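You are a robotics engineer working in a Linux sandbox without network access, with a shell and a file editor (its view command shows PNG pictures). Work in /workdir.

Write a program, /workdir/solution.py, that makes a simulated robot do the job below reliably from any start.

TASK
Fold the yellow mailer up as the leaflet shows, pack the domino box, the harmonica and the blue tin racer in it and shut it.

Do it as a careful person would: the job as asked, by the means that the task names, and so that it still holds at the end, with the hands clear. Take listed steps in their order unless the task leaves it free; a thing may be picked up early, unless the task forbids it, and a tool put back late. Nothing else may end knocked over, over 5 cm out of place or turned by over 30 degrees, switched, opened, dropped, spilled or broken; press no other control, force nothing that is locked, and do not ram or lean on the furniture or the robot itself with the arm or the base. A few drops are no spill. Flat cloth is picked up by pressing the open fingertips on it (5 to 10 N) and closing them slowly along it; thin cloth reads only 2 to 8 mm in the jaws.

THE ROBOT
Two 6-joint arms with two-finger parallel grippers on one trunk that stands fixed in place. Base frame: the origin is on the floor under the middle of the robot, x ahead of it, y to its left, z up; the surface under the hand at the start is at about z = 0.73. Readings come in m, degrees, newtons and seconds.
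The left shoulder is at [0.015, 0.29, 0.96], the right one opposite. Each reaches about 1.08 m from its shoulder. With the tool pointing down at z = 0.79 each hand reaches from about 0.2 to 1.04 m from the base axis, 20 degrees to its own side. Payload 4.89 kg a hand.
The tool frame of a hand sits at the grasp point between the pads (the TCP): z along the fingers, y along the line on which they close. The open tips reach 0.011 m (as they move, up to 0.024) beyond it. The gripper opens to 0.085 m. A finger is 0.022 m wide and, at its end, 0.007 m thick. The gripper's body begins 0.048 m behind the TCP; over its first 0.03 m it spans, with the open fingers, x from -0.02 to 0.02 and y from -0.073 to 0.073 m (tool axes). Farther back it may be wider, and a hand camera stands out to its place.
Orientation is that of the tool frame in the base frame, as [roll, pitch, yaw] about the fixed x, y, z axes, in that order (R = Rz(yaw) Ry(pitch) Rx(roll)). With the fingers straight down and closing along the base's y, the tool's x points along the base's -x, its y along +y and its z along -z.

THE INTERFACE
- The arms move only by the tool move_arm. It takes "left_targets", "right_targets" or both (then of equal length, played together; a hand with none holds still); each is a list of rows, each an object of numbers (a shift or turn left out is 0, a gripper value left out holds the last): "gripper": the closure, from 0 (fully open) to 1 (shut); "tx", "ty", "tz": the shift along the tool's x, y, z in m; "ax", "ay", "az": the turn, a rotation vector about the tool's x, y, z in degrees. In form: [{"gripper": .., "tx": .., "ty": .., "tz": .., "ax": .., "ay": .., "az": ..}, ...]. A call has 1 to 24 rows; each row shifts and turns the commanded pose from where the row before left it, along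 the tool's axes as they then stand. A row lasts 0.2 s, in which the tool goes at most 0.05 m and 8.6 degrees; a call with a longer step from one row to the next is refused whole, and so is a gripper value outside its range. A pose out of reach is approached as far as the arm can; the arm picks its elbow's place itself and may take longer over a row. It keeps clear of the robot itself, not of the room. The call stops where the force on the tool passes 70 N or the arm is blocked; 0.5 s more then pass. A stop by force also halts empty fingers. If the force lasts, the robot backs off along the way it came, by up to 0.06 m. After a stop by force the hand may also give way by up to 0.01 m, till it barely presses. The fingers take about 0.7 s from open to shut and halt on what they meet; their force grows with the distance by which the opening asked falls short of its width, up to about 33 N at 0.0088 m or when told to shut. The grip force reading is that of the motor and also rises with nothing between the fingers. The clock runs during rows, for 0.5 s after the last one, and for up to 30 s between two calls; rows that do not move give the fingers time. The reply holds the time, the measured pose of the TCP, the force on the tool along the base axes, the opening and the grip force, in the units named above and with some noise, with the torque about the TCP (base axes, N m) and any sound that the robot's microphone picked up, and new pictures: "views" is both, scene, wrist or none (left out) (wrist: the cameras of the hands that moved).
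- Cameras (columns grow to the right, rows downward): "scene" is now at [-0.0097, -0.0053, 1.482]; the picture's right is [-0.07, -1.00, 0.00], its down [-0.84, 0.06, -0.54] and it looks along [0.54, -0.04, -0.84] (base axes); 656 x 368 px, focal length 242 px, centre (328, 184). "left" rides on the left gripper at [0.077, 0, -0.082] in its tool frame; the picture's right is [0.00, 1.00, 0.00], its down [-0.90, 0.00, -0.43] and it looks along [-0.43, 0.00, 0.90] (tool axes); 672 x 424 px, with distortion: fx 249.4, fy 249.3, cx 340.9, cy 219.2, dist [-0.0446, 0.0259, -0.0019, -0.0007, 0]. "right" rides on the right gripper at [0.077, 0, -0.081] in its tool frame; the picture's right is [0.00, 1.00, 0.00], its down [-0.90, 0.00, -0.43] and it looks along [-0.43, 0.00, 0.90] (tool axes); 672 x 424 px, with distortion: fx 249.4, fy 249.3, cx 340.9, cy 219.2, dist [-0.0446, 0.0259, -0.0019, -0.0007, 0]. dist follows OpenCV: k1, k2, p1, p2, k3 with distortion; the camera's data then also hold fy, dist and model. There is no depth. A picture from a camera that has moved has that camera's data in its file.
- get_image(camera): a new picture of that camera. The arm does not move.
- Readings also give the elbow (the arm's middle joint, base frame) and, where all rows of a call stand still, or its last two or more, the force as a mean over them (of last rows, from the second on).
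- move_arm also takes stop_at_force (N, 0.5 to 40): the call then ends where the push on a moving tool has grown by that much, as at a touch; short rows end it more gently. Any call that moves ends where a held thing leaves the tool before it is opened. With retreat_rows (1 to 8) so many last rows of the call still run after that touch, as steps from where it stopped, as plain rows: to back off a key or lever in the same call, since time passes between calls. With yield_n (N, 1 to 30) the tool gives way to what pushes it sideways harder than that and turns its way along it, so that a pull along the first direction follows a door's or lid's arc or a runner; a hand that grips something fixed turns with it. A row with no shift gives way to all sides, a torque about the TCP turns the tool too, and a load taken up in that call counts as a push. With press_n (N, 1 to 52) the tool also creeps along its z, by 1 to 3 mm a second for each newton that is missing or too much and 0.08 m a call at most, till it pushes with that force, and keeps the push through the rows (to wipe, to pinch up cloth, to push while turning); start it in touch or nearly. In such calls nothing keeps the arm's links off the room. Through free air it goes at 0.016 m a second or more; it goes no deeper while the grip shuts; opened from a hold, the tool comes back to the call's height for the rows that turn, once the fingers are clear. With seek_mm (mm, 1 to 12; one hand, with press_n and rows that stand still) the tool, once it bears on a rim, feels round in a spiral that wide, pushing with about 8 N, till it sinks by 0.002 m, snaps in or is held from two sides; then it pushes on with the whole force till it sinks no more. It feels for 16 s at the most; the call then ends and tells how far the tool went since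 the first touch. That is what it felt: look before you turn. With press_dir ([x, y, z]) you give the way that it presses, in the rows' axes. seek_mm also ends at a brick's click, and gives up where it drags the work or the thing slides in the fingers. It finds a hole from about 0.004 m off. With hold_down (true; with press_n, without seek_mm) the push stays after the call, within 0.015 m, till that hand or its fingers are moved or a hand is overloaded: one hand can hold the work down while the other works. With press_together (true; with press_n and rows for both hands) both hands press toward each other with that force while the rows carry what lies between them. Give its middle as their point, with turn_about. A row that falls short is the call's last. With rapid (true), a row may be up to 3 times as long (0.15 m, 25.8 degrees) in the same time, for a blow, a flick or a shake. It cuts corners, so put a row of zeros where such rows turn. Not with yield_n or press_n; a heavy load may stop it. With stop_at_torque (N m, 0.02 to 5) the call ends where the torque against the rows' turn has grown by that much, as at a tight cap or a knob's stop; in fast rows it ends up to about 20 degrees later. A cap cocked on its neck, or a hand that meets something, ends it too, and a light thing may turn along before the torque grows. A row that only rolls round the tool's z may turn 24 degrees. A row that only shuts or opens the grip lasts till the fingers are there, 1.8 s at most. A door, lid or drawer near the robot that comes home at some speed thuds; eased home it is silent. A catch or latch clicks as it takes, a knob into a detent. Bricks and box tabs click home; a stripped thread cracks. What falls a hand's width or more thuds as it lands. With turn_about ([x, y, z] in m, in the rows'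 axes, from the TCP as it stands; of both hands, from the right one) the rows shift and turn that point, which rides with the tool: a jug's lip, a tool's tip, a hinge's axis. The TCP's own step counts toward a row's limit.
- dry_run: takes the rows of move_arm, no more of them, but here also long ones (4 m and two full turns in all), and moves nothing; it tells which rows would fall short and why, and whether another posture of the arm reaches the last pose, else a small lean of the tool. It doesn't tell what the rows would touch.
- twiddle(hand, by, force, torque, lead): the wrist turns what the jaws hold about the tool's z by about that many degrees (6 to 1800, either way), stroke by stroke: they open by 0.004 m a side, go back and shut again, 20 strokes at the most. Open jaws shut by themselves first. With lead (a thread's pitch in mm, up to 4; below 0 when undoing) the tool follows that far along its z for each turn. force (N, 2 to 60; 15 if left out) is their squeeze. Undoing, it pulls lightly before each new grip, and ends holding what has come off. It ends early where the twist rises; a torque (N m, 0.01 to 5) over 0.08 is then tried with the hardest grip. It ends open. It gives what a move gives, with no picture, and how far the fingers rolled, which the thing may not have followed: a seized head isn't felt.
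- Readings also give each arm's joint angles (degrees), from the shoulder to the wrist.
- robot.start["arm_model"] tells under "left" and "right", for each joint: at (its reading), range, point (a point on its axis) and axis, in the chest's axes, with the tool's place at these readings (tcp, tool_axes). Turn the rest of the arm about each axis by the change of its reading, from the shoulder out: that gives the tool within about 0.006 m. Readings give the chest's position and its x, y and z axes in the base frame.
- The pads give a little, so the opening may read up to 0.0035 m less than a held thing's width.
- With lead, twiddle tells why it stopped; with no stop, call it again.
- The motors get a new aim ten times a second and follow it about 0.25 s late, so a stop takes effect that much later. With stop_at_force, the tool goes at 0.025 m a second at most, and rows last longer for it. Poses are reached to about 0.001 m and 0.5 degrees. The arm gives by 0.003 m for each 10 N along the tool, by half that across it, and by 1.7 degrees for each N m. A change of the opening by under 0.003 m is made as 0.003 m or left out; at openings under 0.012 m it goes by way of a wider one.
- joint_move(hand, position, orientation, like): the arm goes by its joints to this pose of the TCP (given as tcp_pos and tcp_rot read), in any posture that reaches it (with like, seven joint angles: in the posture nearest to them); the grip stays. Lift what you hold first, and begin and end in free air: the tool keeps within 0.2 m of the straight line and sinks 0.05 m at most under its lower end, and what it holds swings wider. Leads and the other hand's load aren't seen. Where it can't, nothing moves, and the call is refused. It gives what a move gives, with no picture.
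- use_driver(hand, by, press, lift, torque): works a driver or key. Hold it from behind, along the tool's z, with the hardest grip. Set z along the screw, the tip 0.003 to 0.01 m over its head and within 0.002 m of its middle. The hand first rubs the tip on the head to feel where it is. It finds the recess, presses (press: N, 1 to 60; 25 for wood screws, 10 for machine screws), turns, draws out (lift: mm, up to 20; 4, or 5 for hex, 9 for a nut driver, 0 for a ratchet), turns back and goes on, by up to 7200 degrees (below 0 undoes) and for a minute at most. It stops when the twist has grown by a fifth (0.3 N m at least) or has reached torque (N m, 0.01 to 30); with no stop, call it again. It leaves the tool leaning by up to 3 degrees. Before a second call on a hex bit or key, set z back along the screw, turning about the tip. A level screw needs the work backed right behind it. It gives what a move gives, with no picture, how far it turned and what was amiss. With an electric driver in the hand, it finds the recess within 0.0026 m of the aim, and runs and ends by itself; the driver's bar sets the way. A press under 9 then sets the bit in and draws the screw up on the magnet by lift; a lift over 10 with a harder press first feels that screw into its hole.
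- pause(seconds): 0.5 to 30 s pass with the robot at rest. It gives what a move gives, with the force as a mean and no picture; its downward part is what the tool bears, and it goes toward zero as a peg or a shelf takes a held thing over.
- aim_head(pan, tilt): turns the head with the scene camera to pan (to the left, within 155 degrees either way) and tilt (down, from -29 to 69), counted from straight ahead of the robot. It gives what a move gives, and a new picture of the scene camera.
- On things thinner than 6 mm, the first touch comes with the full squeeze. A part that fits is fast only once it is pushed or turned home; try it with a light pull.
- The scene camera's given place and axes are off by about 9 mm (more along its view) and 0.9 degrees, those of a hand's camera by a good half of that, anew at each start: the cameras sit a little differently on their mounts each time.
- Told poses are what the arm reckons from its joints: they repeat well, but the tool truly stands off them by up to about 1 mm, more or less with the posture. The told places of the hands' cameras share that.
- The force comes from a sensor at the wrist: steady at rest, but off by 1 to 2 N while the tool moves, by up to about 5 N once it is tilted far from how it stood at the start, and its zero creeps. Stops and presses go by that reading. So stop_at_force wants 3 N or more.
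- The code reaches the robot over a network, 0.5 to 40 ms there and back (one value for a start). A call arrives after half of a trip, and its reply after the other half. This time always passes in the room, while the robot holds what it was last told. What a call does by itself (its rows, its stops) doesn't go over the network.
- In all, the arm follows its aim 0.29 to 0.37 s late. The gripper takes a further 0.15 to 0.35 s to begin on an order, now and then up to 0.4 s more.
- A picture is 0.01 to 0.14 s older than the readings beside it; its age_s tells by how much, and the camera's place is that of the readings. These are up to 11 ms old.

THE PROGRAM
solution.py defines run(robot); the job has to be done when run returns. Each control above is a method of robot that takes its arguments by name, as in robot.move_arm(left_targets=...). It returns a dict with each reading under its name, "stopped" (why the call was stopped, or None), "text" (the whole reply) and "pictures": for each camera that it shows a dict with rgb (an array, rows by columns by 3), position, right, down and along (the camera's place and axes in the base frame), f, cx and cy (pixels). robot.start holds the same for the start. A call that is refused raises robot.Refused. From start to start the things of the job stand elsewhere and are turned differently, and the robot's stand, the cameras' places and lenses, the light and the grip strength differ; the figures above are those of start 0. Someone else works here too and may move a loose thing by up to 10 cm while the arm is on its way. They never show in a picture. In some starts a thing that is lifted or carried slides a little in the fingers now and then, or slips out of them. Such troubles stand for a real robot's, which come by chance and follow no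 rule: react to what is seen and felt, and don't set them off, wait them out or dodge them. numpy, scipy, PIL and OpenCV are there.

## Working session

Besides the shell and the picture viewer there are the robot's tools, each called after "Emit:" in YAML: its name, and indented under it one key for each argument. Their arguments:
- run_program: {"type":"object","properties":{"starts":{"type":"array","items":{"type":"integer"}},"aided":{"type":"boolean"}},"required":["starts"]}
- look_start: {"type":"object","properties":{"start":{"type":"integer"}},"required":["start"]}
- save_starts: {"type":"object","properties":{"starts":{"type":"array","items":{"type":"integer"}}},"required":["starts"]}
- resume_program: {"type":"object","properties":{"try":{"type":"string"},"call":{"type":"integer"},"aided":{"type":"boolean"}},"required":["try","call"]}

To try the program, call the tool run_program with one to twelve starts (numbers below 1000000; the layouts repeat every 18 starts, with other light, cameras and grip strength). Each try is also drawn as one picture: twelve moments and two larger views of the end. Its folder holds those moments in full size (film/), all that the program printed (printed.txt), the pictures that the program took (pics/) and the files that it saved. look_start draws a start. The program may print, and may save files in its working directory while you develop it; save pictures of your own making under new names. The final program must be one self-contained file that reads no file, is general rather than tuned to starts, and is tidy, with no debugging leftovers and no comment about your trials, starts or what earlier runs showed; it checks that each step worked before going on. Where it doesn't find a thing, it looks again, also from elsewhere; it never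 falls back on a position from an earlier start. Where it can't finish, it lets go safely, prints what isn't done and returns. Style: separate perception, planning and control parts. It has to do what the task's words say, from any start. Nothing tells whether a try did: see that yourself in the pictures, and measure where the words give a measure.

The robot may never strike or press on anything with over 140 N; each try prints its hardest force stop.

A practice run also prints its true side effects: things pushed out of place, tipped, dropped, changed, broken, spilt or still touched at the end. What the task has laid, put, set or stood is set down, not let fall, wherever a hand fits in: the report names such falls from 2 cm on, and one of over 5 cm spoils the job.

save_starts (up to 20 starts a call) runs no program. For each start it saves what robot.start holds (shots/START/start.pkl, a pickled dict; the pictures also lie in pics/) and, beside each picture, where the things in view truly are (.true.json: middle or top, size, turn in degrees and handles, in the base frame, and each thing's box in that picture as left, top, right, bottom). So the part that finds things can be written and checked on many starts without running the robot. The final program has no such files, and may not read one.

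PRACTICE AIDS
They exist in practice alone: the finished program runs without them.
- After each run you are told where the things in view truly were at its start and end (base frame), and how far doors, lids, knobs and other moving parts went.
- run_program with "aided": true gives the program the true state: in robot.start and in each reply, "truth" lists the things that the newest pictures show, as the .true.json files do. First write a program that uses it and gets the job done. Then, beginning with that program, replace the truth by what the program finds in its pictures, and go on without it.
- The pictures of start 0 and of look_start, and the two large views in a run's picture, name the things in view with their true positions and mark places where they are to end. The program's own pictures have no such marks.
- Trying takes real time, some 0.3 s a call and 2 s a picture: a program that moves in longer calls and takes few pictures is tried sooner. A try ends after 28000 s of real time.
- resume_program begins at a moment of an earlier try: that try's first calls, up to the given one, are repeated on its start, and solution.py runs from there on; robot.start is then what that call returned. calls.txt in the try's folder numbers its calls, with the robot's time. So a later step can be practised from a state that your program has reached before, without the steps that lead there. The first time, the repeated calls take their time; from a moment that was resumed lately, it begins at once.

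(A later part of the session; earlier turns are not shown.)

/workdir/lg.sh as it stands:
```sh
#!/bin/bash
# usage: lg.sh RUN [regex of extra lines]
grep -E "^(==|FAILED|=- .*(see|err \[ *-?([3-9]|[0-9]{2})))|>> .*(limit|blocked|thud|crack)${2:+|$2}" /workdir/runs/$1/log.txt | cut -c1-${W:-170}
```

Emit:
run_program:
  starts: [101,102,105,110,111,112]
  aided: true

```text
start 101: the program ran to its end; ended at 1196 s after 773 calls; force stops 0; side effects: dominoes was dropped, not set down; racer was dropped, not set down; domino box was let fall 7 cm into its place; blue tin racer was let fall 8 cm into its place; picture: runs/064_start101/film.png
truly, at the start (base frame, m): yellow mailer middle [0.428, 0.097, 0.731], turned -99.0 degrees; domino box middle [0.529, -0.254, 0.748], turned -107.0 degrees; yellow mailer inside top [0.432, 0.096, 0.733], turned -99.0 degrees; harmonica middle [0.689, -0.312, 0.748], turned -106.0 degrees; blue tin racer middle [0.614, -0.285, 0.748], turned -116.0 degrees; posting board middle [0.595, -0.278, 0.734], turned -110.0 degrees; yellow mailer left lid wing middle [0.631, 0.183, 0.731], turned to 0.0 degrees (shut 90.0, open 0.0); yellow mailer left back ear middle [0.54, 0.208, 0.731], turned to 0.0 degrees (shut 90.0, open 0.0); yellow mailer lid middle [0.613, 0.068, 0.731], turned to -0.0 degrees (shut 90.0, open 0.0); yellow mailer back wall middle [0.522, 0.082, 0.731], turned to -0.0 degrees (shut 90.0, open 0.0); yellow mailer tuck flap middle [0.7, 0.055, 0.731], turned to -0.0 degrees (shut 90.0, open 0.0); yellow mailer left outer wall middle [0.449, 0.231, 0.731], turned to 0.0 degrees (shut 90.0, open 0.0); yellow mailer left wall top middle [0.455, 0.267, 0.731], turned to 0.0 degrees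 (shut 90.0, open 0.0); yellow mailer left inner wall middle [0.46, 0.301, 0.731], turned to 0.0 degrees (shut 90.0, open 0.0); yellow mailer right lid wing middle [0.596, -0.047, 0.731], turned to 0.0 degrees (shut 90.0, open 0.0); yellow mailer right inner wall middle [0.397, -0.108, 0.731], turned to 0.0 degrees (shut 90.0, open 0.0)
truly, at the end (base frame, m): yellow mailer middle [0.469, 0.157, 0.731], turned -94.0 degrees; domino box middle [0.461, 0.139, 0.743], turned -180.0 degrees; yellow mailer inside top [0.473, 0.157, 0.733], turned -94.0 degrees; harmonica middle [0.413, -0.038, 0.74], turned -176.0 degrees; blue tin racer middle [0.454, 0.073, 0.751], turned 180.0 degrees; yellow mailer lid middle [0.573, 0.149, 0.839], turned to -44.3 degrees (shut 90.0, open 0.0); yellow mailer tuck flap middle [0.634, 0.145, 0.903], turned to 4.4 degrees (shut 90.0, open 0.0); yellow mailer back wall middle [0.53, 0.152, 0.764], turned to 89.3 degrees (shut 90.0, open 0.0); yellow mailer left lid wing middle [0.582, 0.265, 0.84], turned to 0.3 degrees (shut 90.0, open 0.0); yellow mailer right lid wing middle [0.565, 0.033, 0.839], turned to -1.1 degrees (shut 90.0, open 0.0); yellow mailer left wall top middle [0.476, 0.257, 0.796], turned to 90.6 degrees (shut 90.0, open 0.0); yellow mailer right wall top middle [0.461, 0.057, 0.797], turned to 86.7 degrees (shut 90.0, open 0.0); yellow mailer right back ear middle [0.495, 0.054, 0.763], turned to 89.5 degrees (shut 90.0, open 0.0); yellow mailer left inner wall middle [0.476, 0.253, 0.764], turned to 88.7 degrees (shut 90.0, open 0.0); yellow mailer right inner wall middle [0.461, 0.061, 0.765], turned to 92.6 degrees (shut 90.0, open 0.0); yellow mailer front wall middle [0.407, 0.161, 0.764], turned to 90.0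 degrees (shut 90.0, open 0.0)
truly, parts that move: yellow mailer left lid wing turns from 90 (shut) to 0 (open) degrees: 0 at the start, 0 to 0.5 on the way, 0.3 at the end; yellow mailer left back ear turns from 90 (shut) to 0 (open) degrees: 0 at the start, -72.5 to 154.3 on the way, 89.5 at the end; yellow mailer lid turns from 90 (shut) to 0 (open) degrees: -0 at the start, -82.9 to 7.3 on the way, -44.3 at the end; yellow mailer back wall turns from 90 (shut) to 0 (open) degrees: -0 at the start, -0.1 to 159.3 on the way, 89.3 at the end; yellow mailer tuck flap turns from 90 (shut) to 0 (open) degrees: -0 at the start, -32.4 to 89.8 on the way, 4.4 at the end; yellow mailer left outer wall turns from 90 (shut) to 0 (open) degrees: 0 at the start, 0 to 90.4 on the way, 89.6 at the end; yellow mailer left wall top turns from 90 (shut) to 0 (open) degrees: 0 at the start, -3.2 to 92.3 on the way, 90.6 at the end; yellow mailer left inner wall turns from 90 (shut) to 0 (open) degrees: 0 at the start, 0 to 125.1 on the way, 88.7 at the end
finding the blank: it is not to be seen
packing: emulated
packing: the domino box is not to be seen
packing: a finger came down on something
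packing: a finger came down on something
packing: emulated
packing: the domino box is not to be seen
packing: emulated
packing: the fingers did not shut on it
packing: the fingers did not shut on it
packing: the fingers did not shut on it
packing: the fingers did not shut on it
packing: a finger came down on something
packing: a finger came down on something
packing: the fingers did not shut on it
packing: the fingers did not shut on it
packing: the domino box is not to be seen
Not done: packing, the right wing, the left wing, the tuck flap, shutting the lid
Not packed: domino box, harmonica, racer

start 102: the program ran to its end; ended at 853 s after 465 calls; force stops 1, the hardest at 70 N; side effects: none; picture: runs/064_start102/film.png
truly, at the start (base frame, m): yellow mailer middle [0.499, 0.193, 0.731], turned -91.0 degrees; domino box middle [0.557, -0.182, 0.748], turned 93.0 degrees; yellow mailer inside top [0.503, 0.193, 0.733], turned -91.0 degrees; harmonica middle [0.387, -0.182, 0.748], turned 94.0 degrees; blue tin racer middle [0.467, -0.182, 0.748], turned 84.0 degrees; yellow mailer left lid wing middle [0.688, 0.307, 0.731], turned to 0.0 degrees (shut 90.0, open 0.0); yellow mailer left back ear middle [0.594, 0.319, 0.731], turned to 0.0 degrees (shut 90.0, open 0.0); yellow mailer lid middle [0.685, 0.191, 0.731], turned to -0.0 degrees (shut 90.0, open 0.0); yellow mailer back wall middle [0.593, 0.192, 0.731], turned to -0.0 degrees (shut 90.0, open 0.0); yellow mailer tuck flap middle [0.774, 0.189, 0.731], turned to -0.0 degrees (shut 90.0, open 0.0); yellow mailer left outer wall middle [0.501, 0.329, 0.731], turned to 0.0 degrees (shut 90.0, open 0.0); yellow mailer left wall top middle [0.502, 0.365, 0.731], turned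 to 0.0 degrees (shut 90.0, open 0.0); mailer leaflet middle [0.956, 0.237, 0.863], turned -105.0 degrees; yellow mailer left inner wall middle [0.502, 0.401, 0.731], turned to 0.0 degrees (shut 90.0, open 0.0); yellow mailer right lid wing middle [0.685, 0.074, 0.731], turned to 0.0 degrees (shut 90.0, open 0.0); posting board middle [0.487, -0.182, 0.734], turned 90.0 degrees
truly, at the end (base frame, m): harmonica middle [0.387, -0.182, 0.748], turned 94.0 degrees; yellow mailer left wall top middle [0.495, 0.302, 0.797], turned to 89.8 degrees (shut 90.0, open 0.0); yellow mailer right wall top middle [0.499, 0.102, 0.797], turned to 89.7 degrees (shut 90.0, open 0.0); yellow mailer left lid wing middle [0.495, 0.294, 0.771], turned to 89.1 degrees (shut 90.0, open 0.0); yellow mailer left outer wall middle [0.495, 0.305, 0.764], turned to 89.6 degrees (shut 90.0, open 0.0); yellow mailer left inner wall middle [0.495, 0.298, 0.765], turned to 89.5 degrees (shut 90.0, open 0.0); yellow mailer right lid wing middle [0.499, 0.11, 0.771], turned to 89.1 degrees (shut 90.0, open 0.0); yellow mailer right outer wall middle [0.499, 0.098, 0.764], turned to 89.6 degrees (shut 90.0, open 0.0); yellow mailer right inner wall middle [0.499, 0.106, 0.765], turned to 89.7 degrees (shut 90.0, open 0.0); yellow mailer lid middle [0.498, 0.202, 0.795], turned to 90.3 degrees (shut 90.0, open 0.0); yellow mailer back wall middle [0.558, 0.203, 0.764], turned to 90.9 degrees (shut 90.0, open 0.0); yellow mailer tuck flap middle [0.438, 0.201, 0.765], turned to 89.3 degrees (shut 90.0, open 0.0); yellow mailer front wall middle [0.435, 0.201, 0.764], turned to 89.5 degrees (shut 90.0, open 0.0); posting board middle [0.487, -0.182, 0.734], turned 90.0 degrees
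truly, parts that move: yellow mailer left lid wing turns from 90 (shut) to 0 (open) degrees: 0 at the start, 0 to 146.8 on the way, 89.1 at the end; yellow mailer left back ear turns from 90 (shut) to 0 (open) degrees: 0 at the start, -70.3 to 153 on the way, 89.6 at the end; yellow mailer lid turns from 90 (shut) to 0 (open) degrees: -0 at the start, -82.4 to 90.3 on the way, 90.3 at the end; yellow mailer back wall turns from 90 (shut) to 0 (open) degrees: -0 at the start, -0.1 to 158.6 on the way, 90.9 at the end; yellow mailer tuck flap turns from 90 (shut) to 0 (open) degrees: -0 at the start, -31.5 to 105.2 on the way, 89.3 at the end; yellow mailer left outer wall turns from 90 (shut) to 0 (open) degrees: 0 at the start, -0.1 to 90.4 on the way, 89.6 at the end; yellow mailer left wall top turns from 90 (shut) to 0 (open) degrees: 0 at the start, -3 to 92.5 on the way, 89.8 at the end; yellow mailer left inner wall turns from 90 (shut) to 0 (open) degrees: 0 at the start, 0 to 127.1 on the way, 89.5 at the end
packing: the fingers did not shut on it
packing: the fingers did not shut on it
the right wing: stopped in row 1 (left hand): the force on the tool passed its limit at 70 N (the readings are from after the stop); the commanded pose is now the measured one
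The mailer is folded, packed and shut.

start 105: the program ran to its end; ended at 991 s after 545 calls; force stops 0; side effects: dominoes was dropped, not set down; domino box was let fall 7 cm into its place; picture: runs/064_start105/film.png
truly, at the start (base frame, m): yellow mailer middle [0.346, 0.202, 0.731], turned -74.0 degrees; domino box middle [0.497, -0.097, 0.748], turned 111.0 degrees; yellow mailer inside top [0.35, 0.203, 0.733], turned -74.0 degrees; harmonica middle [0.335, -0.149, 0.748], turned 112.0 degrees; blue tin racer middle [0.411, -0.124, 0.748], turned 102.0 degrees; yellow mailer left lid wing middle [0.495, 0.365, 0.731], turned to 0.0 degrees (shut 90.0, open 0.0); yellow mailer tuck flap middle [0.611, 0.277, 0.731], turned to -0.0 degrees (shut 90.0, open 0.0); yellow mailer lid middle [0.526, 0.253, 0.731], turned to -0.0 degrees (shut 90.0, open 0.0); yellow mailer left back ear middle [0.401, 0.35, 0.731], turned to 0.0 degrees (shut 90.0, open 0.0); yellow mailer back wall middle [0.437, 0.228, 0.731], turned to -0.0 degrees (shut 90.0, open 0.0); posting board middle [0.43, -0.118, 0.734], turned 108.0 degrees; yellow mailer right lid wing middle [0.558, 0.141, 0.731], turned to 0.0 degrees (shut 90.0, open 0.0); yellow mailer left outer wall middle [0.309, 0.333, 0.731], turned to 0.0 degrees (shut 90.0, open 0.0); yellow mailer left wall top middle [0.3, 0.368, 0.731], turned to 0.0 degrees (shut 90.0, open 0.0); yellow mailer left inner wall middle [0.29, 0.402, 0.731], turned to 0.0 degrees (shut 90.0, open 0.0); yellow mailer right inner wall middle [0.402, 0.003, 0.731], turned to 0.0 degrees (shut 90.0, open 0.0)
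truly, at the end (base frame, m): harmonica middle [0.337, -0.157, 0.748], turned 113.0 degrees; yellow mailer right wall top middle [0.39, 0.102, 0.796], turned to 90.5 degrees (shut 90.0, open 0.0); yellow mailer left wall top middle [0.418, 0.3, 0.796], turned to 90.5 degrees (shut 90.0, open 0.0); yellow mailer right lid wing middle [0.391, 0.109, 0.771], turned to 89.0 degrees (shut 90.0, open 0.0); yellow mailer right outer wall middle [0.389, 0.098, 0.764], turned to 89.6 degrees (shut 90.0, open 0.0); yellow mailer left lid wing middle [0.418, 0.292, 0.771], turned to 89.1 degrees (shut 90.0, open 0.0); yellow mailer left outer wall middle [0.419, 0.303, 0.764], turned to 89.6 degrees (shut 90.0, open 0.0); yellow mailer right inner wall middle [0.39, 0.105, 0.764], turned to 88.9 degrees (shut 90.0, open 0.0); yellow mailer left inner wall middle [0.418, 0.296, 0.764], turned to 88.8 degrees (shut 90.0, open 0.0); yellow mailer lid middle [0.405, 0.201, 0.795], turned to 90.3 degrees (shut 90.0, open 0.0); posting board middle [0.43, -0.118, 0.734], turned 108.0 degrees; yellow mailer back wall middle [0.465, 0.192, 0.764], turned to 90.8 degrees (shut 90.0, open 0.0); yellow mailer tuck flap middle [0.346, 0.209, 0.765], turned to 89.4 degrees (shut 90.0, open 0.0); yellow mailer front wall middle [0.343, 0.21, 0.764], turned to 89.5 degrees (shut 90.0, open 0.0); mailer leaflet middle [0.834, 0.18, 0.863], turned -102.0 degrees
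truly, parts that move: yellow mailer left lid wing turns from 90 (shut) to 0 (open) degrees: 0 at the start, 0 to 148.1 on the way, 89.1 at the end; yellow mailer tuck flap turns from 90 (shut) to 0 (open) degrees: -0 at the start, -31.9 to 108.4 on the way, 89.4 at the end; yellow mailer lid turns from 90 (shut) to 0 (open) degrees: -0 at the start, -82.2 to 90.3 on the way, 90.3 at the end; yellow mailer left back ear turns from 90 (shut) to 0 (open) degrees: 0 at the start, -71.6 to 152.6 on the way, 89.6 at the end; yellow mailer back wall turns from 90 (shut) to 0 (open) degrees: -0 at the start, -0.1 to 159.1 on the way, 90.8 at the end; yellow mailer right lid wing turns from 90 (shut) to 0 (open) degrees: 0 at the start, -3.6 to 146.4 on the way, 89 at the end; yellow mailer left outer wall turns from 90 (shut) to 0 (open) degrees: 0 at the start, -0.1 to 90.5 on the way, 89.6 at the end; yellow mailer left wall top turns from 90 (shut) to 0 (open) degrees: 0 at the start, -3.3 to 92.7 on the way, 90.5 at the end
packing: emulated
packing: emulated
packing: the fingers did not shut on it
packing: the fingers did not shut on it
packing: emulated
packing: emulated
The mailer is folded, packed and shut.

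start 110: the program ran to its end; ended at 1354 s after 800 calls; force stops 0; side effects: harmonica was dropped, not set down; harmonica was let fall 8 cm into its place; picture: runs/064_start110/film.png
truly, at the start (base frame, m): yellow mailer middle [0.412, 0.2, 0.731], turned -100.0 degrees; domino box middle [0.67, -0.196, 0.748], turned 62.0 degrees; yellow mailer inside top [0.416, 0.2, 0.733], turned -100.0 degrees; harmonica middle [0.525, -0.108, 0.748], turned 63.0 degrees; blue tin racer middle [0.593, -0.149, 0.748], turned 53.0 degrees; yellow mailer left lid wing middle [0.617, 0.281, 0.731], turned to 0.0 degrees (shut 90.0, open 0.0); yellow mailer left back ear middle [0.526, 0.309, 0.731], turned to 0.0 degrees (shut 90.0, open 0.0); yellow mailer left inner wall middle [0.449, 0.404, 0.731], turned to 0.0 degrees (shut 90.0, open 0.0); yellow mailer left wall top middle [0.443, 0.37, 0.731], turned to 0.0 degrees (shut 90.0, open 0.0); yellow mailer lid middle [0.595, 0.167, 0.731], turned to -0.0 degrees (shut 90.0, open 0.0); yellow mailer left outer wall middle [0.436, 0.334, 0.731], turned to 0.0 degrees (shut 90.0, open 0.0); yellow mailer tuck flap middle [0.682, 0.151, 0.731], turned to -0.0 degrees (shut 90.0, open 0.0); yellow mailer back wall middle [0.504, 0.183, 0.731], turned to -0.0 degrees (shut 90.0, open 0.0); posting board middle [0.61, -0.16, 0.734], turned 59.0 degrees; mailer leaflet middle [0.899, 0.173, 0.863], turned -87.0 degrees; yellow mailer left front ear middle [0.344, 0.343, 0.731], turned to -0.0 degrees (shut 90.0, open 0.0)
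truly, at the end (base frame, m): yellow mailer left wall top middle [0.406, 0.345, 0.797], turned to 82.9 degrees (shut 90.0, open 0.0); yellow mailer right wall top middle [0.444, 0.149, 0.797], turned to 89.5 degrees (shut 90.0, open 0.0); yellow mailer left lid wing middle [0.408, 0.338, 0.771], turned to 89.1 degrees (shut 90.0, open 0.0); yellow mailer left outer wall middle [0.405, 0.349, 0.764], turned to 89.6 degrees (shut 90.0, open 0.0); yellow mailer right lid wing middle [0.443, 0.156, 0.771], turned to 89.1 degrees (shut 90.0, open 0.0); yellow mailer left inner wall middle [0.406, 0.342, 0.765], turned to 96.4 degrees (shut 90.0, open 0.0); yellow mailer right outer wall middle [0.445, 0.145, 0.764], turned to 89.6 degrees (shut 90.0, open 0.0); yellow mailer right inner wall middle [0.443, 0.152, 0.765], turned to 89.9 degrees (shut 90.0, open 0.0); yellow mailer left front ear middle [0.372, 0.339, 0.763], turned to 89.5 degrees (shut 90.0, open 0.0); yellow mailer lid middle [0.425, 0.247, 0.795], turned to 90.6 degrees (shut 90.0, open 0.0); yellow mailer back wall middle [0.485, 0.259, 0.764], turned to 90.8 degrees (shut 90.0, open 0.0); yellow mailer tuck flap middle [0.367, 0.236, 0.764], turned to 89.1 degrees (shut 90.0, open 0.0); yellow mailer front wall middle [0.364, 0.235, 0.764], turned to 89.5 degrees (shut 90.0, open 0.0); posting board middle [0.61, -0.16, 0.734], turned 59.0 degrees; mailer leaflet middle [0.899, 0.173, 0.863], turned -87.0 degrees
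truly, parts that move: yellow mailer left lid wing turns from 90 (shut) to 0 (open) degrees: 0 at the start, 0 to 146.8 on the way, 89.1 at the end; yellow mailer left back ear turns from 90 (shut) to 0 (open) degrees: 0 at the start, -71.5 to 153.7 on the way, 89.6 at the end; yellow mailer left inner wall turns from 90 (shut) to 0 (open) degrees: 0 at the start, 0 to 127.3 on the way, 96.4 at the end; yellow mailer left wall top turns from 90 (shut) to 0 (open) degrees: 0 at the start, -3.2 to 92 on the way, 82.9 at the end; yellow mailer lid turns from 90 (shut) to 0 (open) degrees: -0 at the start, -81.8 to 90.6 on the way, 90.6 at the end; yellow mailer left outer wall turns from 90 (shut) to 0 (open) degrees: 0 at the start, -0.1 to 90.4 on the way, 89.6 at the end; yellow mailer tuck flap turns from 90 (shut) to 0 (open) degrees: -0 at the start, -31.2 to 108.4 on the way, 89.1 at the end; yellow mailer back wall turns from 90 (shut) to 0 (open) degrees: -0 at the start, -0.1 to 159 on the way, 90.8 at the end
the front wall: there is no place within reach to work on the mailer
packing: emulated
packing: the fingers did not shut on it
packing: the fingers did not shut on it
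packing: the fingers did not shut on it
packing: emulated
packing: emulated
packing: emulated
packing: the fingers did not shut on it
packing: the fingers did not shut on it
packing: the fingers did not shut on it
packing: the fingers did not shut on it
The mailer is folded, packed and shut.

start 111: the program ran to its end; ended at 1166 s after 690 calls; force stops 1, the hardest at 73 N; side effects: harmonica was dropped, not set down; harmonica was let fall 9 cm into its place; picture: runs/064_start111/film.png
truly, at the start (base frame, m): yellow mailer middle [0.439, 0.201, 0.731], turned -104.0 degrees; domino box middle [0.552, -0.22, 0.748], turned -64.0 degrees; yellow mailer inside top [0.443, 0.2, 0.733], turned -104.0 degrees; harmonica middle [0.708, -0.153, 0.748], turned -63.0 degrees; blue tin racer middle [0.634, -0.184, 0.748], turned -73.0 degrees; yellow mailer left back ear middle [0.559, 0.303, 0.731], turned to 0.0 degrees (shut 90.0, open 0.0); yellow mailer left lid wing middle [0.648, 0.27, 0.731], turned to 0.0 degrees (shut 90.0, open 0.0); yellow mailer left outer wall middle [0.471, 0.334, 0.731], turned to 0.0 degrees (shut 90.0, open 0.0); yellow mailer left wall top middle [0.48, 0.368, 0.731], turned to 0.0 degrees (shut 90.0, open 0.0); yellow mailer left inner wall middle [0.488, 0.403, 0.731], turned to 0.0 degrees (shut 90.0, open 0.0); yellow mailer back wall middle [0.531, 0.179, 0.731], turned to -0.0 degrees (shut 90.0, open 0.0); yellow mailer lid middle [0.62, 0.157, 0.731], turned to -0.0 degrees (shut 90.0, open 0.0); posting board middle [0.616, -0.192, 0.734], turned -67.0 degrees; yellow mailer tuck flap middle [0.706, 0.136, 0.731], turned to -0.0 degrees (shut 90.0, open 0.0); yellow mailer left front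 ear middle [0.379, 0.347, 0.731], turned to -0.0 degrees (shut 90.0, open 0.0); yellow mailer front wall middle [0.348, 0.224, 0.731], turned to 0.0 degrees (shut 90.0, open 0.0)
truly, at the end (base frame, m): yellow mailer middle [0.38, 0.214, 0.731], turned -56.0 degrees; domino box middle [0.421, 0.049, 0.74], turned -12.0 degrees; yellow mailer inside top [0.383, 0.216, 0.733], turned -56.0 degrees; harmonica middle [0.353, 0.268, 0.743], turned 34.0 degrees; blue tin racer middle [0.423, 0.175, 0.743], turned -148.0 degrees; yellow mailer right lid wing middle [0.529, 0.174, 0.841], turned to -1.2 degrees (shut 90.0, open 0.0); yellow mailer tuck flap middle [0.513, 0.303, 0.907], turned to 3.7 degrees (shut 90.0, open 0.0); yellow mailer left lid wing middle [0.399, 0.367, 0.841], turned to 0.3 degrees (shut 90.0, open 0.0); yellow mailer lid middle [0.464, 0.27, 0.84], turned to -43.7 degrees (shut 90.0, open 0.0); yellow mailer right wall top middle [0.436, 0.131, 0.796], turned to 90.4 degrees (shut 90.0, open 0.0); yellow mailer right back ear middle [0.463, 0.15, 0.762], turned to 89.6 degrees (shut 90.0, open 0.0); yellow mailer back wall middle [0.43, 0.248, 0.764], turned to 90.9 degrees (shut 90.0, open 0.0); yellow mailer right outer wall middle [0.437, 0.128, 0.764], turned to 89.6 degrees (shut 90.0, open 0.0); yellow mailer right inner wall middle [0.433, 0.134, 0.764], turned to 88.9 degrees (shut 90.0, open 0.0); yellow mailer left wall top middle [0.324, 0.297, 0.797], turned to 86.4 degrees (shut 90.0, open 0.0); yellow mailer right front ear middle [0.407, 0.112, 0.763], turned to 89.5 degrees (shut 90.0, open 0.0)
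truly, parts that move: yellow mailer left back ear turns from 90 (shut) to 0 (open) degrees: 0 at the start, -71.8 to 152.6 on the way, 89.5 at the end; yellow mailer left lid wing turns from 90 (shut) to 0 (open) degrees: 0 at the start, 0 to 0.5 on the way, 0.3 at the end; yellow mailer left outer wall turns from 90 (shut) to 0 (open) degrees: 0 at the start, -0.1 to 90.4 on the way, 89.6 at the end; yellow mailer left wall top turns from 90 (shut) to 0 (open) degrees: 0 at the start, -3 to 88.2 on the way, 86.4 at the end; yellow mailer left inner wall turns from 90 (shut) to 0 (open) degrees: 0 at the start, -0.1 to 127.3 on the way, 93 at the end; yellow mailer back wall turns from 90 (shut) to 0 (open) degrees: -0 at the start, -0.1 to 159.1 on the way, 90.9 at the end; yellow mailer lid turns from 90 (shut) to 0 (open) degrees: -0 at the start, -81.8 to 5.5 on the way, -43.7 at the end; yellow mailer tuck flap turns from 90 (shut) to 0 (open) degrees: -0 at the start, -31.7 to 90.1 on the way, 3.7 at the end
the left side wall: stopped in row 3 (left hand): the force on the tool passed its limit at 73 N (the readings are from after the stop); the commanded pose is now the measured one
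packing: emulated
packing: the domino box is not to be seen
packing: the domino box is not to be seen
packing: emulated
packing: emulated
packing: emulated
packing: the domino box is not to be seen
packing: the mailer does not look as it should
packing: the mailer does not look as it should
packing: the mailer does not look as it should
packing: the mailer does not look as it should
packing: the mailer does not look as it should
packing: the mailer does not look as it should
packing: the mailer does not look as it should
packing: the mailer does not look as it should
packing: the mailer does not look as it should
packing: the mailer does not look as it should
packing: the mailer does not look as it should
packing: the mailer does not look as it should
packing: the mailer does not look as it should
packing: the mailer does not look as it should
packing: the mailer does not look as it should
Not done: packing, the right wing, the left wing, the tuck flap, shutting the lid
Not packed: domino box

start 112: the program ran to its end; ended at 919 s after 574 calls; force stops 0; side effects: toy box on the floor; picture: runs/064_start112/film.png
truly, at the start (base frame, m): yellow mailer middle [0.517, 0.148, 0.731], turned -83.0 degrees; domino box middle [0.713, -0.161, 0.748], turned 125.0 degrees; yellow mailer inside top [0.521, 0.149, 0.733], turned -83.0 degrees; harmonica middle [0.568, -0.25, 0.748], turned 126.0 degrees; blue tin racer middle [0.636, -0.208, 0.748], turned 116.0 degrees; yellow mailer left outer wall middle [0.501, 0.283, 0.731], turned to 0.0 degrees (shut 90.0, open 0.0); yellow mailer left wall top middle [0.496, 0.319, 0.731], turned to 0.0 degrees (shut 90.0, open 0.0); yellow mailer left back ear middle [0.594, 0.286, 0.731], turned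 to 0.0 degrees (shut 90.0, open 0.0); yellow mailer back wall middle [0.61, 0.159, 0.731], turned to -0.0 degrees (shut 90.0, open 0.0); yellow mailer left front ear middle [0.41, 0.264, 0.731], turned to -0.0 degrees (shut 90.0, open 0.0); yellow mailer front wall middle [0.424, 0.137, 0.731], turned to 0.0 degrees (shut 90.0, open 0.0); yellow mailer left inner wall middle [0.492, 0.354, 0.731], turned to 0.0 degrees (shut 90.0, open 0.0); posting board middle [0.653, -0.198, 0.734], turned 122.0 degrees; yellow mailer right inner wall middle [0.541, -0.058, 0.731], turned to 0.0 degrees (shut 90.0, open 0.0); yellow mailer left lid wing middle [0.689, 0.286, 0.731], turned to 0.0 degrees (shut 90.0, open 0.0); yellow mailer right wall top middle [0.537, -0.023, 0.731], turned to 0.0 degrees (shut 90.0, open 0.0)
truly, at the end (base frame, m): yellow mailer middle [0.38, 0.275, 0.057], turned -88.0 degrees; domino box middle [0.393, 0.344, 0.051], turned -178.0 degrees; harmonica middle [0.611, -0.045, 0.74], turned 158.0 degrees; blue tin racer middle [0.428, 0.313, 0.024], turned 73.0 degrees; mailer leaflet middle [0.934, 0.048, 0.863], turned -89.0 degrees; posting board middle [0.653, -0.198, 0.734], turned 122.0 degrees; buggy body middle [0.65, 0.761, 0.746], turned -90.0 degrees
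truly, parts that move: yellow mailer left outer wall turns from 90 (shut) to 0 (open) degrees: 0 at the start, -0.1 to 90.4 on the way, 89.6 at the end; yellow mailer left wall top turns from 90 (shut) to 0 (open) degrees: 0 at the start, -3.4 to 91 on the way, 88.9 at the end; yellow mailer left back ear turns from 90 (shut) to 0 (open) degrees: 0 at the start, -69.7 to 153.9 on the way, 89.5 at the end; yellow mailer back wall turns from 90 (shut) to 0 (open) degrees: -0 at the start, -0.1 to 158.4 on the way, 89.9 at the end; yellow mailer left front ear turns from 90 (shut) to 0 (open) degrees: -0 at the start, -70.6 to 152 on the way, 89.5 at the end; yellow mailer front wall turns from 90 (shut) to 0 (open) degrees: 0 at the start, 0 to 159.1 on the way, 89.4 at the end; yellow mailer left inner wall turns from 90 (shut) to 0 (open) degrees: 0 at the start, 0 to 130.1 on the way, 90.5 at the end; yellow mailer right inner wall turns from 90 (shut) to 0 (open) degrees: 0 at the start, 0 to 139.8 on the way, 89.1 at the end
packing: emulated
packing: the fingers did not shut on it
packing: the fingers did not shut on it
packing: the fingers did not shut on it
packing: the mailer does not look as it should
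packing: the mailer does not look as it should
packing: the mailer does not look as it should
packing: the mailer does not look as it should
packing: the mailer does not look as it should
packing: the mailer does not look as it should
packing: the mailer does not look as it should
packing: the mailer does not look as it should
packing: the mailer does not look as it should
packing: the mailer does not look as it should
packing: the mailer does not look as it should
packing: the mailer does not look as it should
packing: the mailer does not look as it should
packing: the mailer does not look as it should
packing: the mailer does not look as it should
packing: the mailer does not look as it should
packing: the mailer does not look as it should
packing: the mailer does not look as it should
packing: the mailer does not look as it should
packing: the mailer does not look as it should
packing: the mailer does not look as it should
Not done: packing, the right wing, the left wing, the tuck flap, shutting the lid
Not packed: harmonica
```

```bash
cd /workdir; for s in 102 112; do echo "=== $s"; W=135 ./lg.sh 064_start$s 'pick  .*w[1-7].*/[23]|tow' | sed -n '/step 8/,/step 9/p' | grep -v "thud" | head -42; done
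```

```text
=== 102
== step 8 packing #263
=- #268 see r90 
=- #272 see r161 d0 q1.5 (386,43,1) e-1,0 | r0 q1.7 (383,-48,-9) e-3,1 | h0 q1.3 (376,-128,1) e-1,1
=- #275 see r85 d0 q1.5 (385,42,-1) e0,1 | r0 q1.0 (381,-47,-1) e-1,-0 | h0 q0.8 (394,98,3) e-22,-225
#279 pick       548 r [385.   41.9  11.4] e [-0.1  0.1  0.5] 0.1 F [ 0. -1.  3.] w49.9/29   
#280 pick       549 r [385.2  41.3  65.6] e [ 0.1 -0.5 -0.3] 0.1 F [ 1. -0. -1.] w49.9/29   
#285 stow       555 r [ 1.2  1.8 96.3] e [ 0.2 -1.2  1.2] 0.4 F [-0. -0. -1.] w49.9/29   
=- #292 see r90 d0 q1.5 (0,5,-89) e-1,2 | h1 q1.4 (-9,-7,-85) e383,-124
=- #296 see r90 d0 q1.5 (0,5,-89) e-1,2 | h1 q1.4 (-9,-7,-83) e383,-124
FAILED #301 packing the fingers did not shut on it
=- #308 see r90 d0 q1.5 (0,5,-89) e-1,2 | h1 q1.3 (-9,-7,-83) e383,-124
=- #312 see r90 d0 q1.5 (0,5,-89) e-1,2 | h1 q1.4 (-9,-7,-83) e383,-124
FAILED #317 packing the fingers did not shut on it
=- #324 see r90 d0 q1.5 (0,5,-89) e-1,2 | h1 q1.3 (-9,-7,-83) e383,-124
=- #328 see r161 r0 q1.7 (383,-49,-9) e-3,1 | h0 q1.3 (376,-128,1) e-1,1
=- #331 see r85 r0 q2.1 (384,-49,-9) e-4,1 | h0 q1.3 (377,-129,1) e-2,2
#335 pick       619 r [383.2 -49.   14.4] e [-0.6 -0.4  0.5] 0.3 F [-0.  0. -1.] w23.9/29   
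#336 pick       620 r [383.2 -48.9  69.6] e [-0.6 -0.3  0.7] 0.3 F [-1. -0. -2.] w23.9/29   
#341 stow       626 r [33.1  3.9 98.4] e [-0.8  0.9  0.5] 0.3 F [-1. -1. -3.] w23.9/29   
=- #348 see r90 d0 q1.5 (-3,5,-89) e-1,2 | r0 q2.1 (55,6,-89) e-2,2 | h1 q1.2 (-13,-8,-83) e386,-123
== step 9 the right wing #348
=== 112
== step 8 packing #264
=- #269 see r90 
=- #273 see r161 d0 q1.5 (299,230,39) e1,1 | r0 q1.9 (348,155,29) e1,0 | h0 q1.3 (395,88,39) e1,2
=- #276 see r85 d0 q1.5 (299,230,39) e1,1 | r0 q1.6 (336,152,23) e13,-2 | h1 q0.8 (291,209,37) e6,-158
#286 stow       571 r [ 2.5  3.3 94.8] e [ 1.5  0.3 -0.3] 0.4 F [ 0.  1. -1.] w50.5/43   
=- #293 see r90 d0 q1.5 (-1,2,89) e0,-0
=- #297 see r161 r0 q2.1 (349,155,29) e0,1 | h0 q1.3 (395,89,39) e1,1
=- #300 see r85 r0 q2.0 (349,155,29) e0,1 | h0 q1.3 (393,88,39) e3,0
FAILED emulated slip harmonica [297.  32.  95.] -45
FAILED #309 packing emulated
=- #317 see r90 d0 q1.5 (-1,2,89) e0,-0
=- #321 see r161 r0 q1.9 (347,153,31) e3,2 | h0 q1.3 (234,48,71) e3,-1 t180
=- #324 see r85 h0 q1.3 (232,48,71) e4,-2 t180
FAILED #328 packing the fingers did not shut on it
=- #336 see r90 d0 q1.5 (-1,2,89) e1,-0 | h1 q1.1 (10,-12,81) e186,-123 t180
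=- #340 see r90 d0 q1.5 (-1,2,89) e1,-0 | h1 q1.2 (10,-12,85) e186,-123 t180
FAILED #345 packing the fingers did not shut on it
=- #352 see r90 d0 q1.5 (-1,2,89) e0,-0 | h1 q1.1 (10,-11,79) e185,-124 t180
=- #356 see r161 r0 q2.0 (348,156,29) e1,-1 | h0 q0.8 (265,270,45) e-163,25 t180
=- #359 see r85 r0 q1.5 (338,150,31) e13,-0
=- #362 see r85 r0 q1.7 (346,154,29) e3,0
=- #365 see r85 r0 q1.9 (347,154,29) e2,1
#375 stow       688 r [34.8  1.3 97.9] e [ 0.9 -1.7  0. ] 0.3 F [ 1. -0. -1.] w24.1/44   
=- #382 see r90 d0 q1.5 (-3,3,-89) e-0,-0 | r0 q2.0 (55,6,89) e1,-1 | h1 q1.4 (7,-9,83) e184,-126 t180
=- #386 see r90 d0 q1.5 (-3,3,-89) e-0,-0 | r0 q2.0 (55,6,89) e1,-1 | h1 q1.3 (8,-9,83) e184,-125 t180
=- #390 see r161 h0 q0.8 (265,269,25) e-163,25 t180
=- #394 see s560 
=- #399 see r161 h0 q0.9 (252,282,43) e-171,8 t180
FAILED #403 packing the fingers did not shut on it
FAILED #410 packing the mailer does not look as it should
FAILED #418 packing the mailer does not look as it should
FAILED #426 packing the mailer does not look as it should
FAILED #434 packing the mailer does not look as it should
FAILED #442 packing the mailer does not look as it should
FAILED #450 packing the mailer does not look as it should
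FAILED #458 packing the mailer does not look as it should
FAILED #466 packing the mailer does not look as it should
FAILED #474 packing the mailer does not look as it should
FAILED #482 packing the mailer does not look as it should
FAILED #490 packing the mailer does not look as it should
FAILED #498 packing the mailer does not look as it should
FAILED #506 packing the mailer does not look as it should
```

```bash
cd /workdir; grep -E "^#(32[5-9]|40[0-9]) " runs/064_start112/log.txt | cut -c1-150; for s in 101 111 110 105; do echo "=== $s"; W=125 ./lg.sh 064_start$s 'tow' | sed -n '/step 8/,/step 9/p' | grep -v "thud\|stow\|not look as" | awk '!seen[$3 $4 $5 $6 $7 $8 $9 $10 $11]++ || /FAILED/' | head -48; done
```

```text
#325 travel     625 r [233.6  52.1  74.3] e [ 0.   0.8 -1.4] 0.1 F [ 0. -0.  0.] w53.9/0   
#326 pick       627 r [233.6  52.1  74.4] e [ 0.   0.8 -1.3] 0.1 F [ 0. -0.  0.] w40.0/0   
#327 pick       630 r [232.8  50.1   5.9] e [-0.8 -1.1  0.2] 0.1 F [0. 1. 0.] w40.0/0   
#328 pick       632 r [232.8  50.1   5.9] e [-0.8 -1.1  0.2] 0.1 F [-0.  0.  0.] w0.0/34   
#329 withdraw   633 r [231.8  49.3   6.1] e [-1.1 -0.9  0.2] 0.0 F [-0.  0.  0.] w0.0/33   
#400 travel     726 r [11.4  6.8 98.8] e [1.  0.  0.9] 0.3 F [1. 0. 1.] w54.5/0   back=91 lid=-58 flap=1
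#401 pick       727 r [11.3  7.  78.7] e [1.  0.2 0.8] 0.2 F [-0. -1.  1.] w40.3/0   lid=-62 flap=-4
#402 pick       731 r [10.3  7.4  8.2] e [-0.1  0.7  0.3] 0.3 F [ 0.  0. -1.] w40.3/0   
#403 pick       733 r [10.3  7.4  8.2] e [-0.1  0.7  0.3] 0.3 F [ 1.  0. -1.] w0.0/31   
#404 withdraw   734 r [9.1 7.7 8.4] e [-1.2  0.3  0.2] 0.1 F [ 1.  0. -0.] w0.0/31   
#405 withdraw   736 r [  9.5   7.3 159.8] e [-0.8  0.1 -0.2] 0.0 F [ 0.  1. -1.] w0.0/31   
#406 withdraw   737 l [-260.     9.5  185. ] e [0. 0. 0.] 0.0 F [1. 0. 1.] w0.0/35   
#407 travel     739 r [ -1.2  45.3 150. ] e [-1.2  0.3  0. ] 0.3 F [ 1.  0. -1.] w60.0/0   
=== 101
== step 8 packing #260
=- #265 see r161 d0 q1.5 (359,98,-14) e-2,1 | r0 q2.0 (388,182,-24) e-1,-0 | h0 q0.8 (345,44,-8) e-15,-225
=- #268 see r85 d0 q1.5 (361,97,-14) e-0,1 | r0 q1.9 (389,180,-26) e1,-2
FAILED emulated slip domino box [ 76.  -1. 102.] -45
FAILED #276 packing emulated
=- #283 see r90 h1 q1.2 (58,-4,-84) e-281,-338
=- #287 see r90 h1 q1.1 (57,-2,-84) e-283,-336
=- #291 see r161 r0 q2.0 (388,180,-24) e-1,-0 | h0 q0.9 (346,42,-8) e-14,-224
=- #294 see r161 r0 q1.8 (389,180,-24) e0,0 | h0 q1.2 (412,257,-14) e-1,1
=- #298 see s560 r0 q1.5 (387,174,-18) e1,-6 | h0 q1.0 (36,408,46) e-402,56
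=- #302 see r161 r0 q2.2 (387,181,-24) e-2,0 | h0 q1.3 (411,259,-14) e-3,2
=- #305 see r85 r0 q1.2 (384,185,-30) e-6,3 | h0 q1.2 (413,258,-16) e-0,2
=- #308 see r161 r0 q2.0 (389,182,-22) e-1,2 | h0 q1.1 (414,257,-14) e1,1
=- #313 see r90 h1 q1.2 (58,-4,-84) e-282,-338
=- #317 see r161 r0 q2.0 (388,179,-26) e-0,-1 | h0 q0.9 (345,41,-8) e-15,-225
=- #320 see r161 r0 q1.8 (389,181,-22) e-0,1 | h0 q1.2 (411,258,-14) e-2,1
=- #324 see s560 r0 q1.6 (387,175,-20) e0,-5 | h0 q1.0 (36,408,46) e-402,56
FAILED #328 packing the domino box is not to be seen
FAILED #343 packing a finger came down on something
FAILED #358 packing a finger came down on something
=- #366 see r90 h1 q1.1 (58,-4,-84) e-282,-338
=- #370 see r161 r0 q2.0 (389,181,-24) e-0,1 | h0 q1.1 (415,256,-14) e2,1
=- #379 see r161 r0 q2.0 (388,181,-24) e-1,-0 | h0 q0.8 (347,43,-6) e-13,-223
=- #382 see r161 r0 q1.8 (389,181,-24) e0,0 | h0 q1.2 (411,258,-16) e-2,1
=- #386 see s560 r0 q1.5 (387,175,-20) e0,-5 | h0 q1.0 (37,408,48) e-401,57
=- #393 see r85 r0 q0.9 (383,187,-30) e-8,3 | h0 q1.2 (412,258,-16) e-1,1
=- #396 see r85 h0 q1.0 (410,260,-16) e-4,2
FAILED emulated slip domino box [250.  20. 109.] -45
FAILED #405 packing emulated
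=- #413 see r90 h1 q1.1 (58,-1,-84) e-49,-73 t180
=- #417 see r161 h0 q0.9 (340,31,-10) e-12,209 t180
=- #422 see r90 h1 q1.2 (58,-4,-84) e-46,-74 t180
=- #426 see r161 r0 q2.0 (386,178,-26) e-1,-0 | h0 q0.9 (343,39,-8) e-19,213 t180
=- #429 see r161 r0 q1.9 (387,179,-24) e-0,1 | h0 q0.9 (348,45,-6) e-23,219 t180
=- #433 see s560 r0 q1.5 (393,169,-22) e9,-5 | h0 q1.0 (37,409,48) e-452,6 t180
FAILED #433 packing the domino box is not to be seen
=- #441 see r90 h1 q1.1 (58,-1,-84) e-49,-74 t180
=- #445 see r161 r0 q1.9 (387,180,-24) e-0,1 | h0 q0.9 (348,43,-8) e-21,218 t180
=- #448 see r85 r0 q2.0 (388,179,-24) e1,0
FAILED emulated slip racer [ 72.   0. 101.] 45
FAILED #456 packing emulated
=- #463 see r90 r0 q1.0 (87,4,-80) e-13,3 t90
=- #467 see r90 r0 q1.0 (85,3,-80) e-13,1 t90 | h0 q1.2 (82,5,-80) e-49,-46 t180
=- #471 see r161 h0 q0.9 (340,37,-8) e-19,213 t180
=- #474 see r161 h0 q0.9 (343,42,-8) e-22,216 t180
=- #478 see s560 h0 q1.0 (35,408,46) e-451,4 t180
=- #483 see r161 h0 q1.0 (138,-31,-70) e-0,0 t180
FAILED #488 packing the fingers did not shut on it
=== 111
== step 8 packing #266
=- #271 see r161 d0 q1.5 (382,181,39) e-2,1 | r0 q2.1 (328,252,29) e-3,-0 | h0 q0.8 (412,133,47) e-21,-225
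=- #274 see r85 d0 q1.5 (382,181,39) e-2,1 | r0 q1.8 (328,252,35) e-3,-0 | h1 q0.8 (365,181,39) e-26,-157
FAILED emulated slip domino box [150.  -6. 108.] 0
FAILED #282 packing emulated
=- #289 see r90 
=- #292 see r161 d0 q1.5 (150,-3,-90) e2,-0
#296 tow        599 r [ 44.4 -61.5  50.5] e [-0.6 -0.   0.5] 0.1 F [-0. -0.  1.] w40.0/0   
#297 tow        600 r [ 45.5 -61.4  42.5] e [0.5 0.1 0.5] 0.1 F [-0.  0.  1.] w40.0/0   
#299 tow        606 r [55.9 47.5 42. ] e [1.1 0.2 0. ] 0.3 F [-0.  0. -1.] w2.8/37   
#300 tow        608 r [55.8 47.6 42.1] e [1.1 0.3 0.1] 0.3 F [ 0. -0. -1.] w40.0/0   
#301 tow        609 r [ 55.7  47.6 141.7] e [ 1.   0.3 -0.3] 0.3 F [-0. -0. -1.] w40.0/0   
== #306 settle at 544,187,-78 moved 2.2 err [ 1.6 -1.8] -0.0 bare 0 cpu 0.1 
=- #310 see r85 
=- #313 see r161 
=- #321 see r161 r0 q2.1 (378,8,4) e-3,-0 | h0 q0.8 (405,-135,22) e-19,-225
=- #324 see r161 r0 q1.3 (379,10,6) e-2,2 | h0 q1.3 (365,89,16) e-1,2
=- #328 see s560 r0 q2.0 (375,1,6) e-6,-7 | h0 q0.9 (356,85,18) e-11,0
=- #332 see r161 r0 q2.2 (377,9,4) e-4,1 | h0 q1.3 (362,89,16) e-4,2
FAILED #332 packing the domino box is not to be seen
=- #351 see r161 r0 q2.1 (378,8,6) e-3,-0 | h0 q0.8 (404,-137,20) e-21,-226
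=- #354 see r161 r0 q1.4 (380,10,6) e-1,1 | h0 q1.3 (365,89,14) e-1,2
=- #358 see s560 r0 q1.8 (377,4,6) e-4,-4 | h0 q1.0 (356,87,16) e-10,2
=- #362 see r161 r0 q2.2 (377,10,6) e-4,2 | h0 q1.3 (362,89,14) e-4,3
=- #365 see r85 r0 q1.1 (365,9,2) e-15,2 | h0 q1.2 (366,89,16) e0,1
=- #368 see r85 r0 q0.9 (377,17,-8) e-3,9 | h0 q1.3 (365,89,16) e-1,2
=- #371 see r161 r0 q2.1 (380,11,6) e-1,3 | h0 q1.3 (366,90,16) e1,2
=- #383 see r161 r0 q1.4 (379,10,6) e-2,2 | h0 q1.3 (366,90,16) e0,2
=- #387 see s560 r0 q1.9 (377,3,6) e-5,-5 | h0 q1.0 (357,87,16) e-9,2
=- #391 see r161 r0 q2.2 (376,9,6) e-5,1 | h0 q1.2 (361,88,16) e-5,2
FAILED #391 packing the domino box is not to be seen
=- #406 see r85 r0 q2.2 (377,10,6) e-4,2 | h0 q1.2 (362,89,14) e-4,3
FAILED emulated slip harmonica [-31.   3.  98.] 0
FAILED #414 packing emulated
=- #421 see r90 h0 q1.5 (-35,0,-86) e-4,2
FAILED emulated slip harmonica [-32.   4.  99.] 0
FAILED #433 packing emulated
=- #440 see r90 h0 q1.5 (-35,-1,-88) e-2,2
=- #460 see r90 h0 q1.5 (-61,-0,90) e-3,2
=- #464 see r161 r0 q1.3 (380,10,4) e-1,1
=- #467 see r85 r0 q2.0 (382,9,4) e1,0
FAILED emulated slip racer [317.   1.  88.] 0
FAILED #475 packing emulated
=- #483 see r90 h0 q1.6 (-61,-0,90) e-3,2
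=- #487 see r161 r0 q2.0 (303,-14,-6) e3,1 t9 | h0 q0.8 (407,-127,22) e-128,-467
=- #490 see r85 r0 q2.1 (306,-15,-4) e6,1 t9
=- #507 see r90 r0 q2.0 (54,7,88) e-0,-1 | h0 q1.6 (-60,1,90) e-2,1
=- #516 see r90 r0 q1.9 (53,6,88) e1,-2 | h0 q1.6 (-61,-0,90) e-3,2
=== 110
== step 8 packing #360
=- #365 see r90 
=- #369 see r161 d0 q1.4 (463,171,-36) e-1,0 | r0 q2.1 (408,100,-44) e-4,-0 | h0 q1.2 (355,38,-36) e-1,2
=- #372 see r85 d0 q1.4 (462,172,-36) e0,0 | r0 q2.1 (409,102,-46) e-3,-2
FAILED emulated slip domino box [344.  81.  90.] 45
FAILED #381 packing emulated
=- #393 see r161 d0 q1.3 (359,99,-48) e2,-3 t18 | r0 q2.1 (410,102,-50) e-3,-0 | h0 q1.3 (356,39,-34) e-1,-0
=- #396 see r85 d0 q1.3 (357,100,-50) e4,-2 t18 | r0 q1.3 (409,101,-48) e-3,0 | h0 q1.2 (355,39,-34) e-0,0
FAILED #401 packing the fingers did not shut on it
=- #413 see r161 d0 q1.4 (375,107,-52) e-2,-1 | r0 q1.7 (426,111,-52) e-3,0 | h0 q1.2 (356,39,-36) e-1,-0
=- #416 see r85 d0 q1.4 (375,107,-52) e-2,-1 | r0 q1.6 (427,111,-52) e-4,-0 | h0 q1.2 (355,38,-36) e-0,1
=- #434 see r90 d0 q1.4 (0,0,-90) e-0,-1 | h1 q1.5 (-12,-11,88) e268,256
=- #438 see r90 d0 q1.4 (0,0,-90) e-0,-0 | h1 q1.5 (-12,-11,88) e268,256
FAILED #443 packing the fingers did not shut on it
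FAILED #459 packing the fingers did not shut on it
=- #466 see r90 d0 q1.4 (1,-1,-90) e-1,-1 | h1 q1.5 (-11,-13,-90) e266,257
=- #470 see r161 r0 q2.1 (426,111,-52) e-2,-0 | h0 q1.2 (355,38,-36) e-0,1
=- #473 see r85 r0 q2.1 (426,110,-52) e-4,-0
FAILED emulated slip racer [110.  -2. 105.] -45
FAILED #481 packing emulated
=- #488 see r90 d0 q1.4 (1,-0,-90) e-0,-1 | h1 q1.5 (-11,-11,-90) e268,256
=- #491 see r161 r0 q2.3 (188,86,26) e-4,-4 t172
=- #494 see r85 r0 q2.3 (193,92,28) e3,-1 t172
=- #511 see r90 d0 q1.4 (-2,-1,-89) e-1,-1 | r0 q2.4 (57,2,87) e-1,1 t172
=- #519 see r161 h0 q1.2 (375,7,-41) e-0,1
=- #523 see s560 h0 q1.0 (368,2,-45) e2,9
=- #527 see r161 h0 q1.3 (375,7,-41) e-0,1
=- #530 see r85 h0 q1.2 (376,5,-43) e-2,1
FAILED emulated slip harmonica [ 12.   1. 100.] 45
FAILED #538 packing emulated
=- #545 see r90 r0 q2.4 (56,2,85) e-0,0 t172 | h0 q1.6 (13,9,89) e1,2
=- #553 see r161 h0 q0.8 (532,163,-53) e155,-517
=- #557 see s560 
=- #561 see r161 
FAILED emulated slip harmonica [-26.   3. 113.] -45
FAILED #571 packing emulated
=- #582 see r90 d0 q1.4 (-2,-1,-89) e-0,-1 | r0 q2.4 (57,2,85) e-1,0 t172 | h1 q1.5 (-82,5,89) e-1,-3 t90
=- #586 see r161 h0 q0.8 (535,164,-53) e157,-620 t90
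FAILED #600 packing the fingers did not shut on it
=- #608 see r90 d0 q1.4 (-1,-1,-88) e-0,-1 | r0 q2.4 (58,3,86) e-1,2 t172 | h0 q1.5 (-87,8,86) e2,3 t90
=- #612 see r90 d0 q1.4 (-1,-1,-88) e-1,-1 | r0 q2.4 (58,3,86) e-0,2 t172 | h1 q1.5 (-82,8,90) e1,-2 t90
FAILED #617 packing the fingers did not shut on it
=- #625 see r90 d0 q1.5 (-1,-1,-88) e-1,-1 | r0 q2.3 (58,3,86) e-2,0 t172 | h0 q1.4 (-78,7,86) e0,3 t90
FAILED #635 packing the fingers did not shut on it
=- #643 see r90 d0 q1.5 (-1,-1,-88) e-0,-1 | r0 q2.3 (58,2,86) e-1,1 t172 | h1 q1.5 (-73,8,-90) e0,-3 t90
=- #651 see r161 h0 q0.8 (551,172,-52) e163,-627 t90
=- #655 see s560 d0 q0.8 (-85,55,70) e57,81
=- #659 see r161 h0 q0.8 (557,178,-34) e169,-632 t90
=== 105
== step 8 packing #254
=- #259 see r90 
=- #263 see r161 d0 q1.3 (352,150,24) e1,1 | r0 q1.5 (388,67,16) e-2,0 | h0 q1.3 (416,-9,26) e1,2
=- #266 see r85 d0 q1.4 (352,150,24) e1,1 | r0 q2.0 (388,69,16) e-2,-2 | h1 q0.9 (375,147,22) e-30,-156
FAILED emulated slip domino box [343. 139.  69.] 0
FAILED #274 packing emulated
=- #286 see r161 d0 q1.4 (344,139,12) e1,1 | r0 q2.1 (387,68,16) e-2,-1 | h0 q1.2 (416,-9,26) e1,1
=- #289 see r85 d0 q1.4 (345,139,12) e-0,1 | r0 q2.1 (387,69,14) e-2,-2
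FAILED emulated slip domino box [38.  1. 98.] -45
FAILED #297 packing emulated
=- #304 see r90 d0 q1.5 (38,1,90) e-0,2 | h1 q0.8 (26,-13,-82) e354,-165
=- #308 see r90 d0 q1.5 (38,1,90) e-0,2
=- #324 see r90 d0 q1.5 (-2,3,90) e-0,2 | h1 q1.6 (-14,-12,88) e390,-183
FAILED #333 packing the fingers did not shut on it
=- #340 see r90 d0 q1.5 (-2,3,90) e-0,2 | h1 q1.7 (-14,-12,90) e390,-183
FAILED #349 packing the fingers did not shut on it
=- #360 see r161 r0 q1.6 (389,67,16) e-2,0 | h0 q1.3 (416,-8,26) e1,0
=- #363 see r85 r0 q2.1 (389,67,16) e-2,0 | h0 q1.3 (418,-8,28) e-1,1
FAILED emulated slip racer [260.   7. 105.] -45
FAILED #372 packing emulated
=- #380 see r90 d0 q1.5 (-2,3,90) e0,2 | h1 q1.7 (-14,-11,90) e391,-200
=- #384 see r161 r0 q2.4 (334,-28,80) e-0,3 t167 | h0 q0.6 (415,-10,32) e11,1
=- #387 see r85 r0 q2.4 (335,-33,80) e-5,2 t167 | h0 q0.8 (420,-9,28) e6,1
FAILED emulated slip racer [262. -16.  97.] 45
FAILED #396 packing emulated
=- #408 see r161 r0 q1.6 (325,38,-66) e-3,5 t11 | h0 q1.3 (421,-7,28) e4,1
=- #411 see r85 r0 q2.2 (329,38,-66) e-4,2 t11
=- #429 see r90 d0 q1.5 (-4,3,-88) e0,1 | r0 q2.1 (54,4,90) e-1,2 | h1 q1.6 (-16,-10,90) e396,-194
== step 9 the right wing #429
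```

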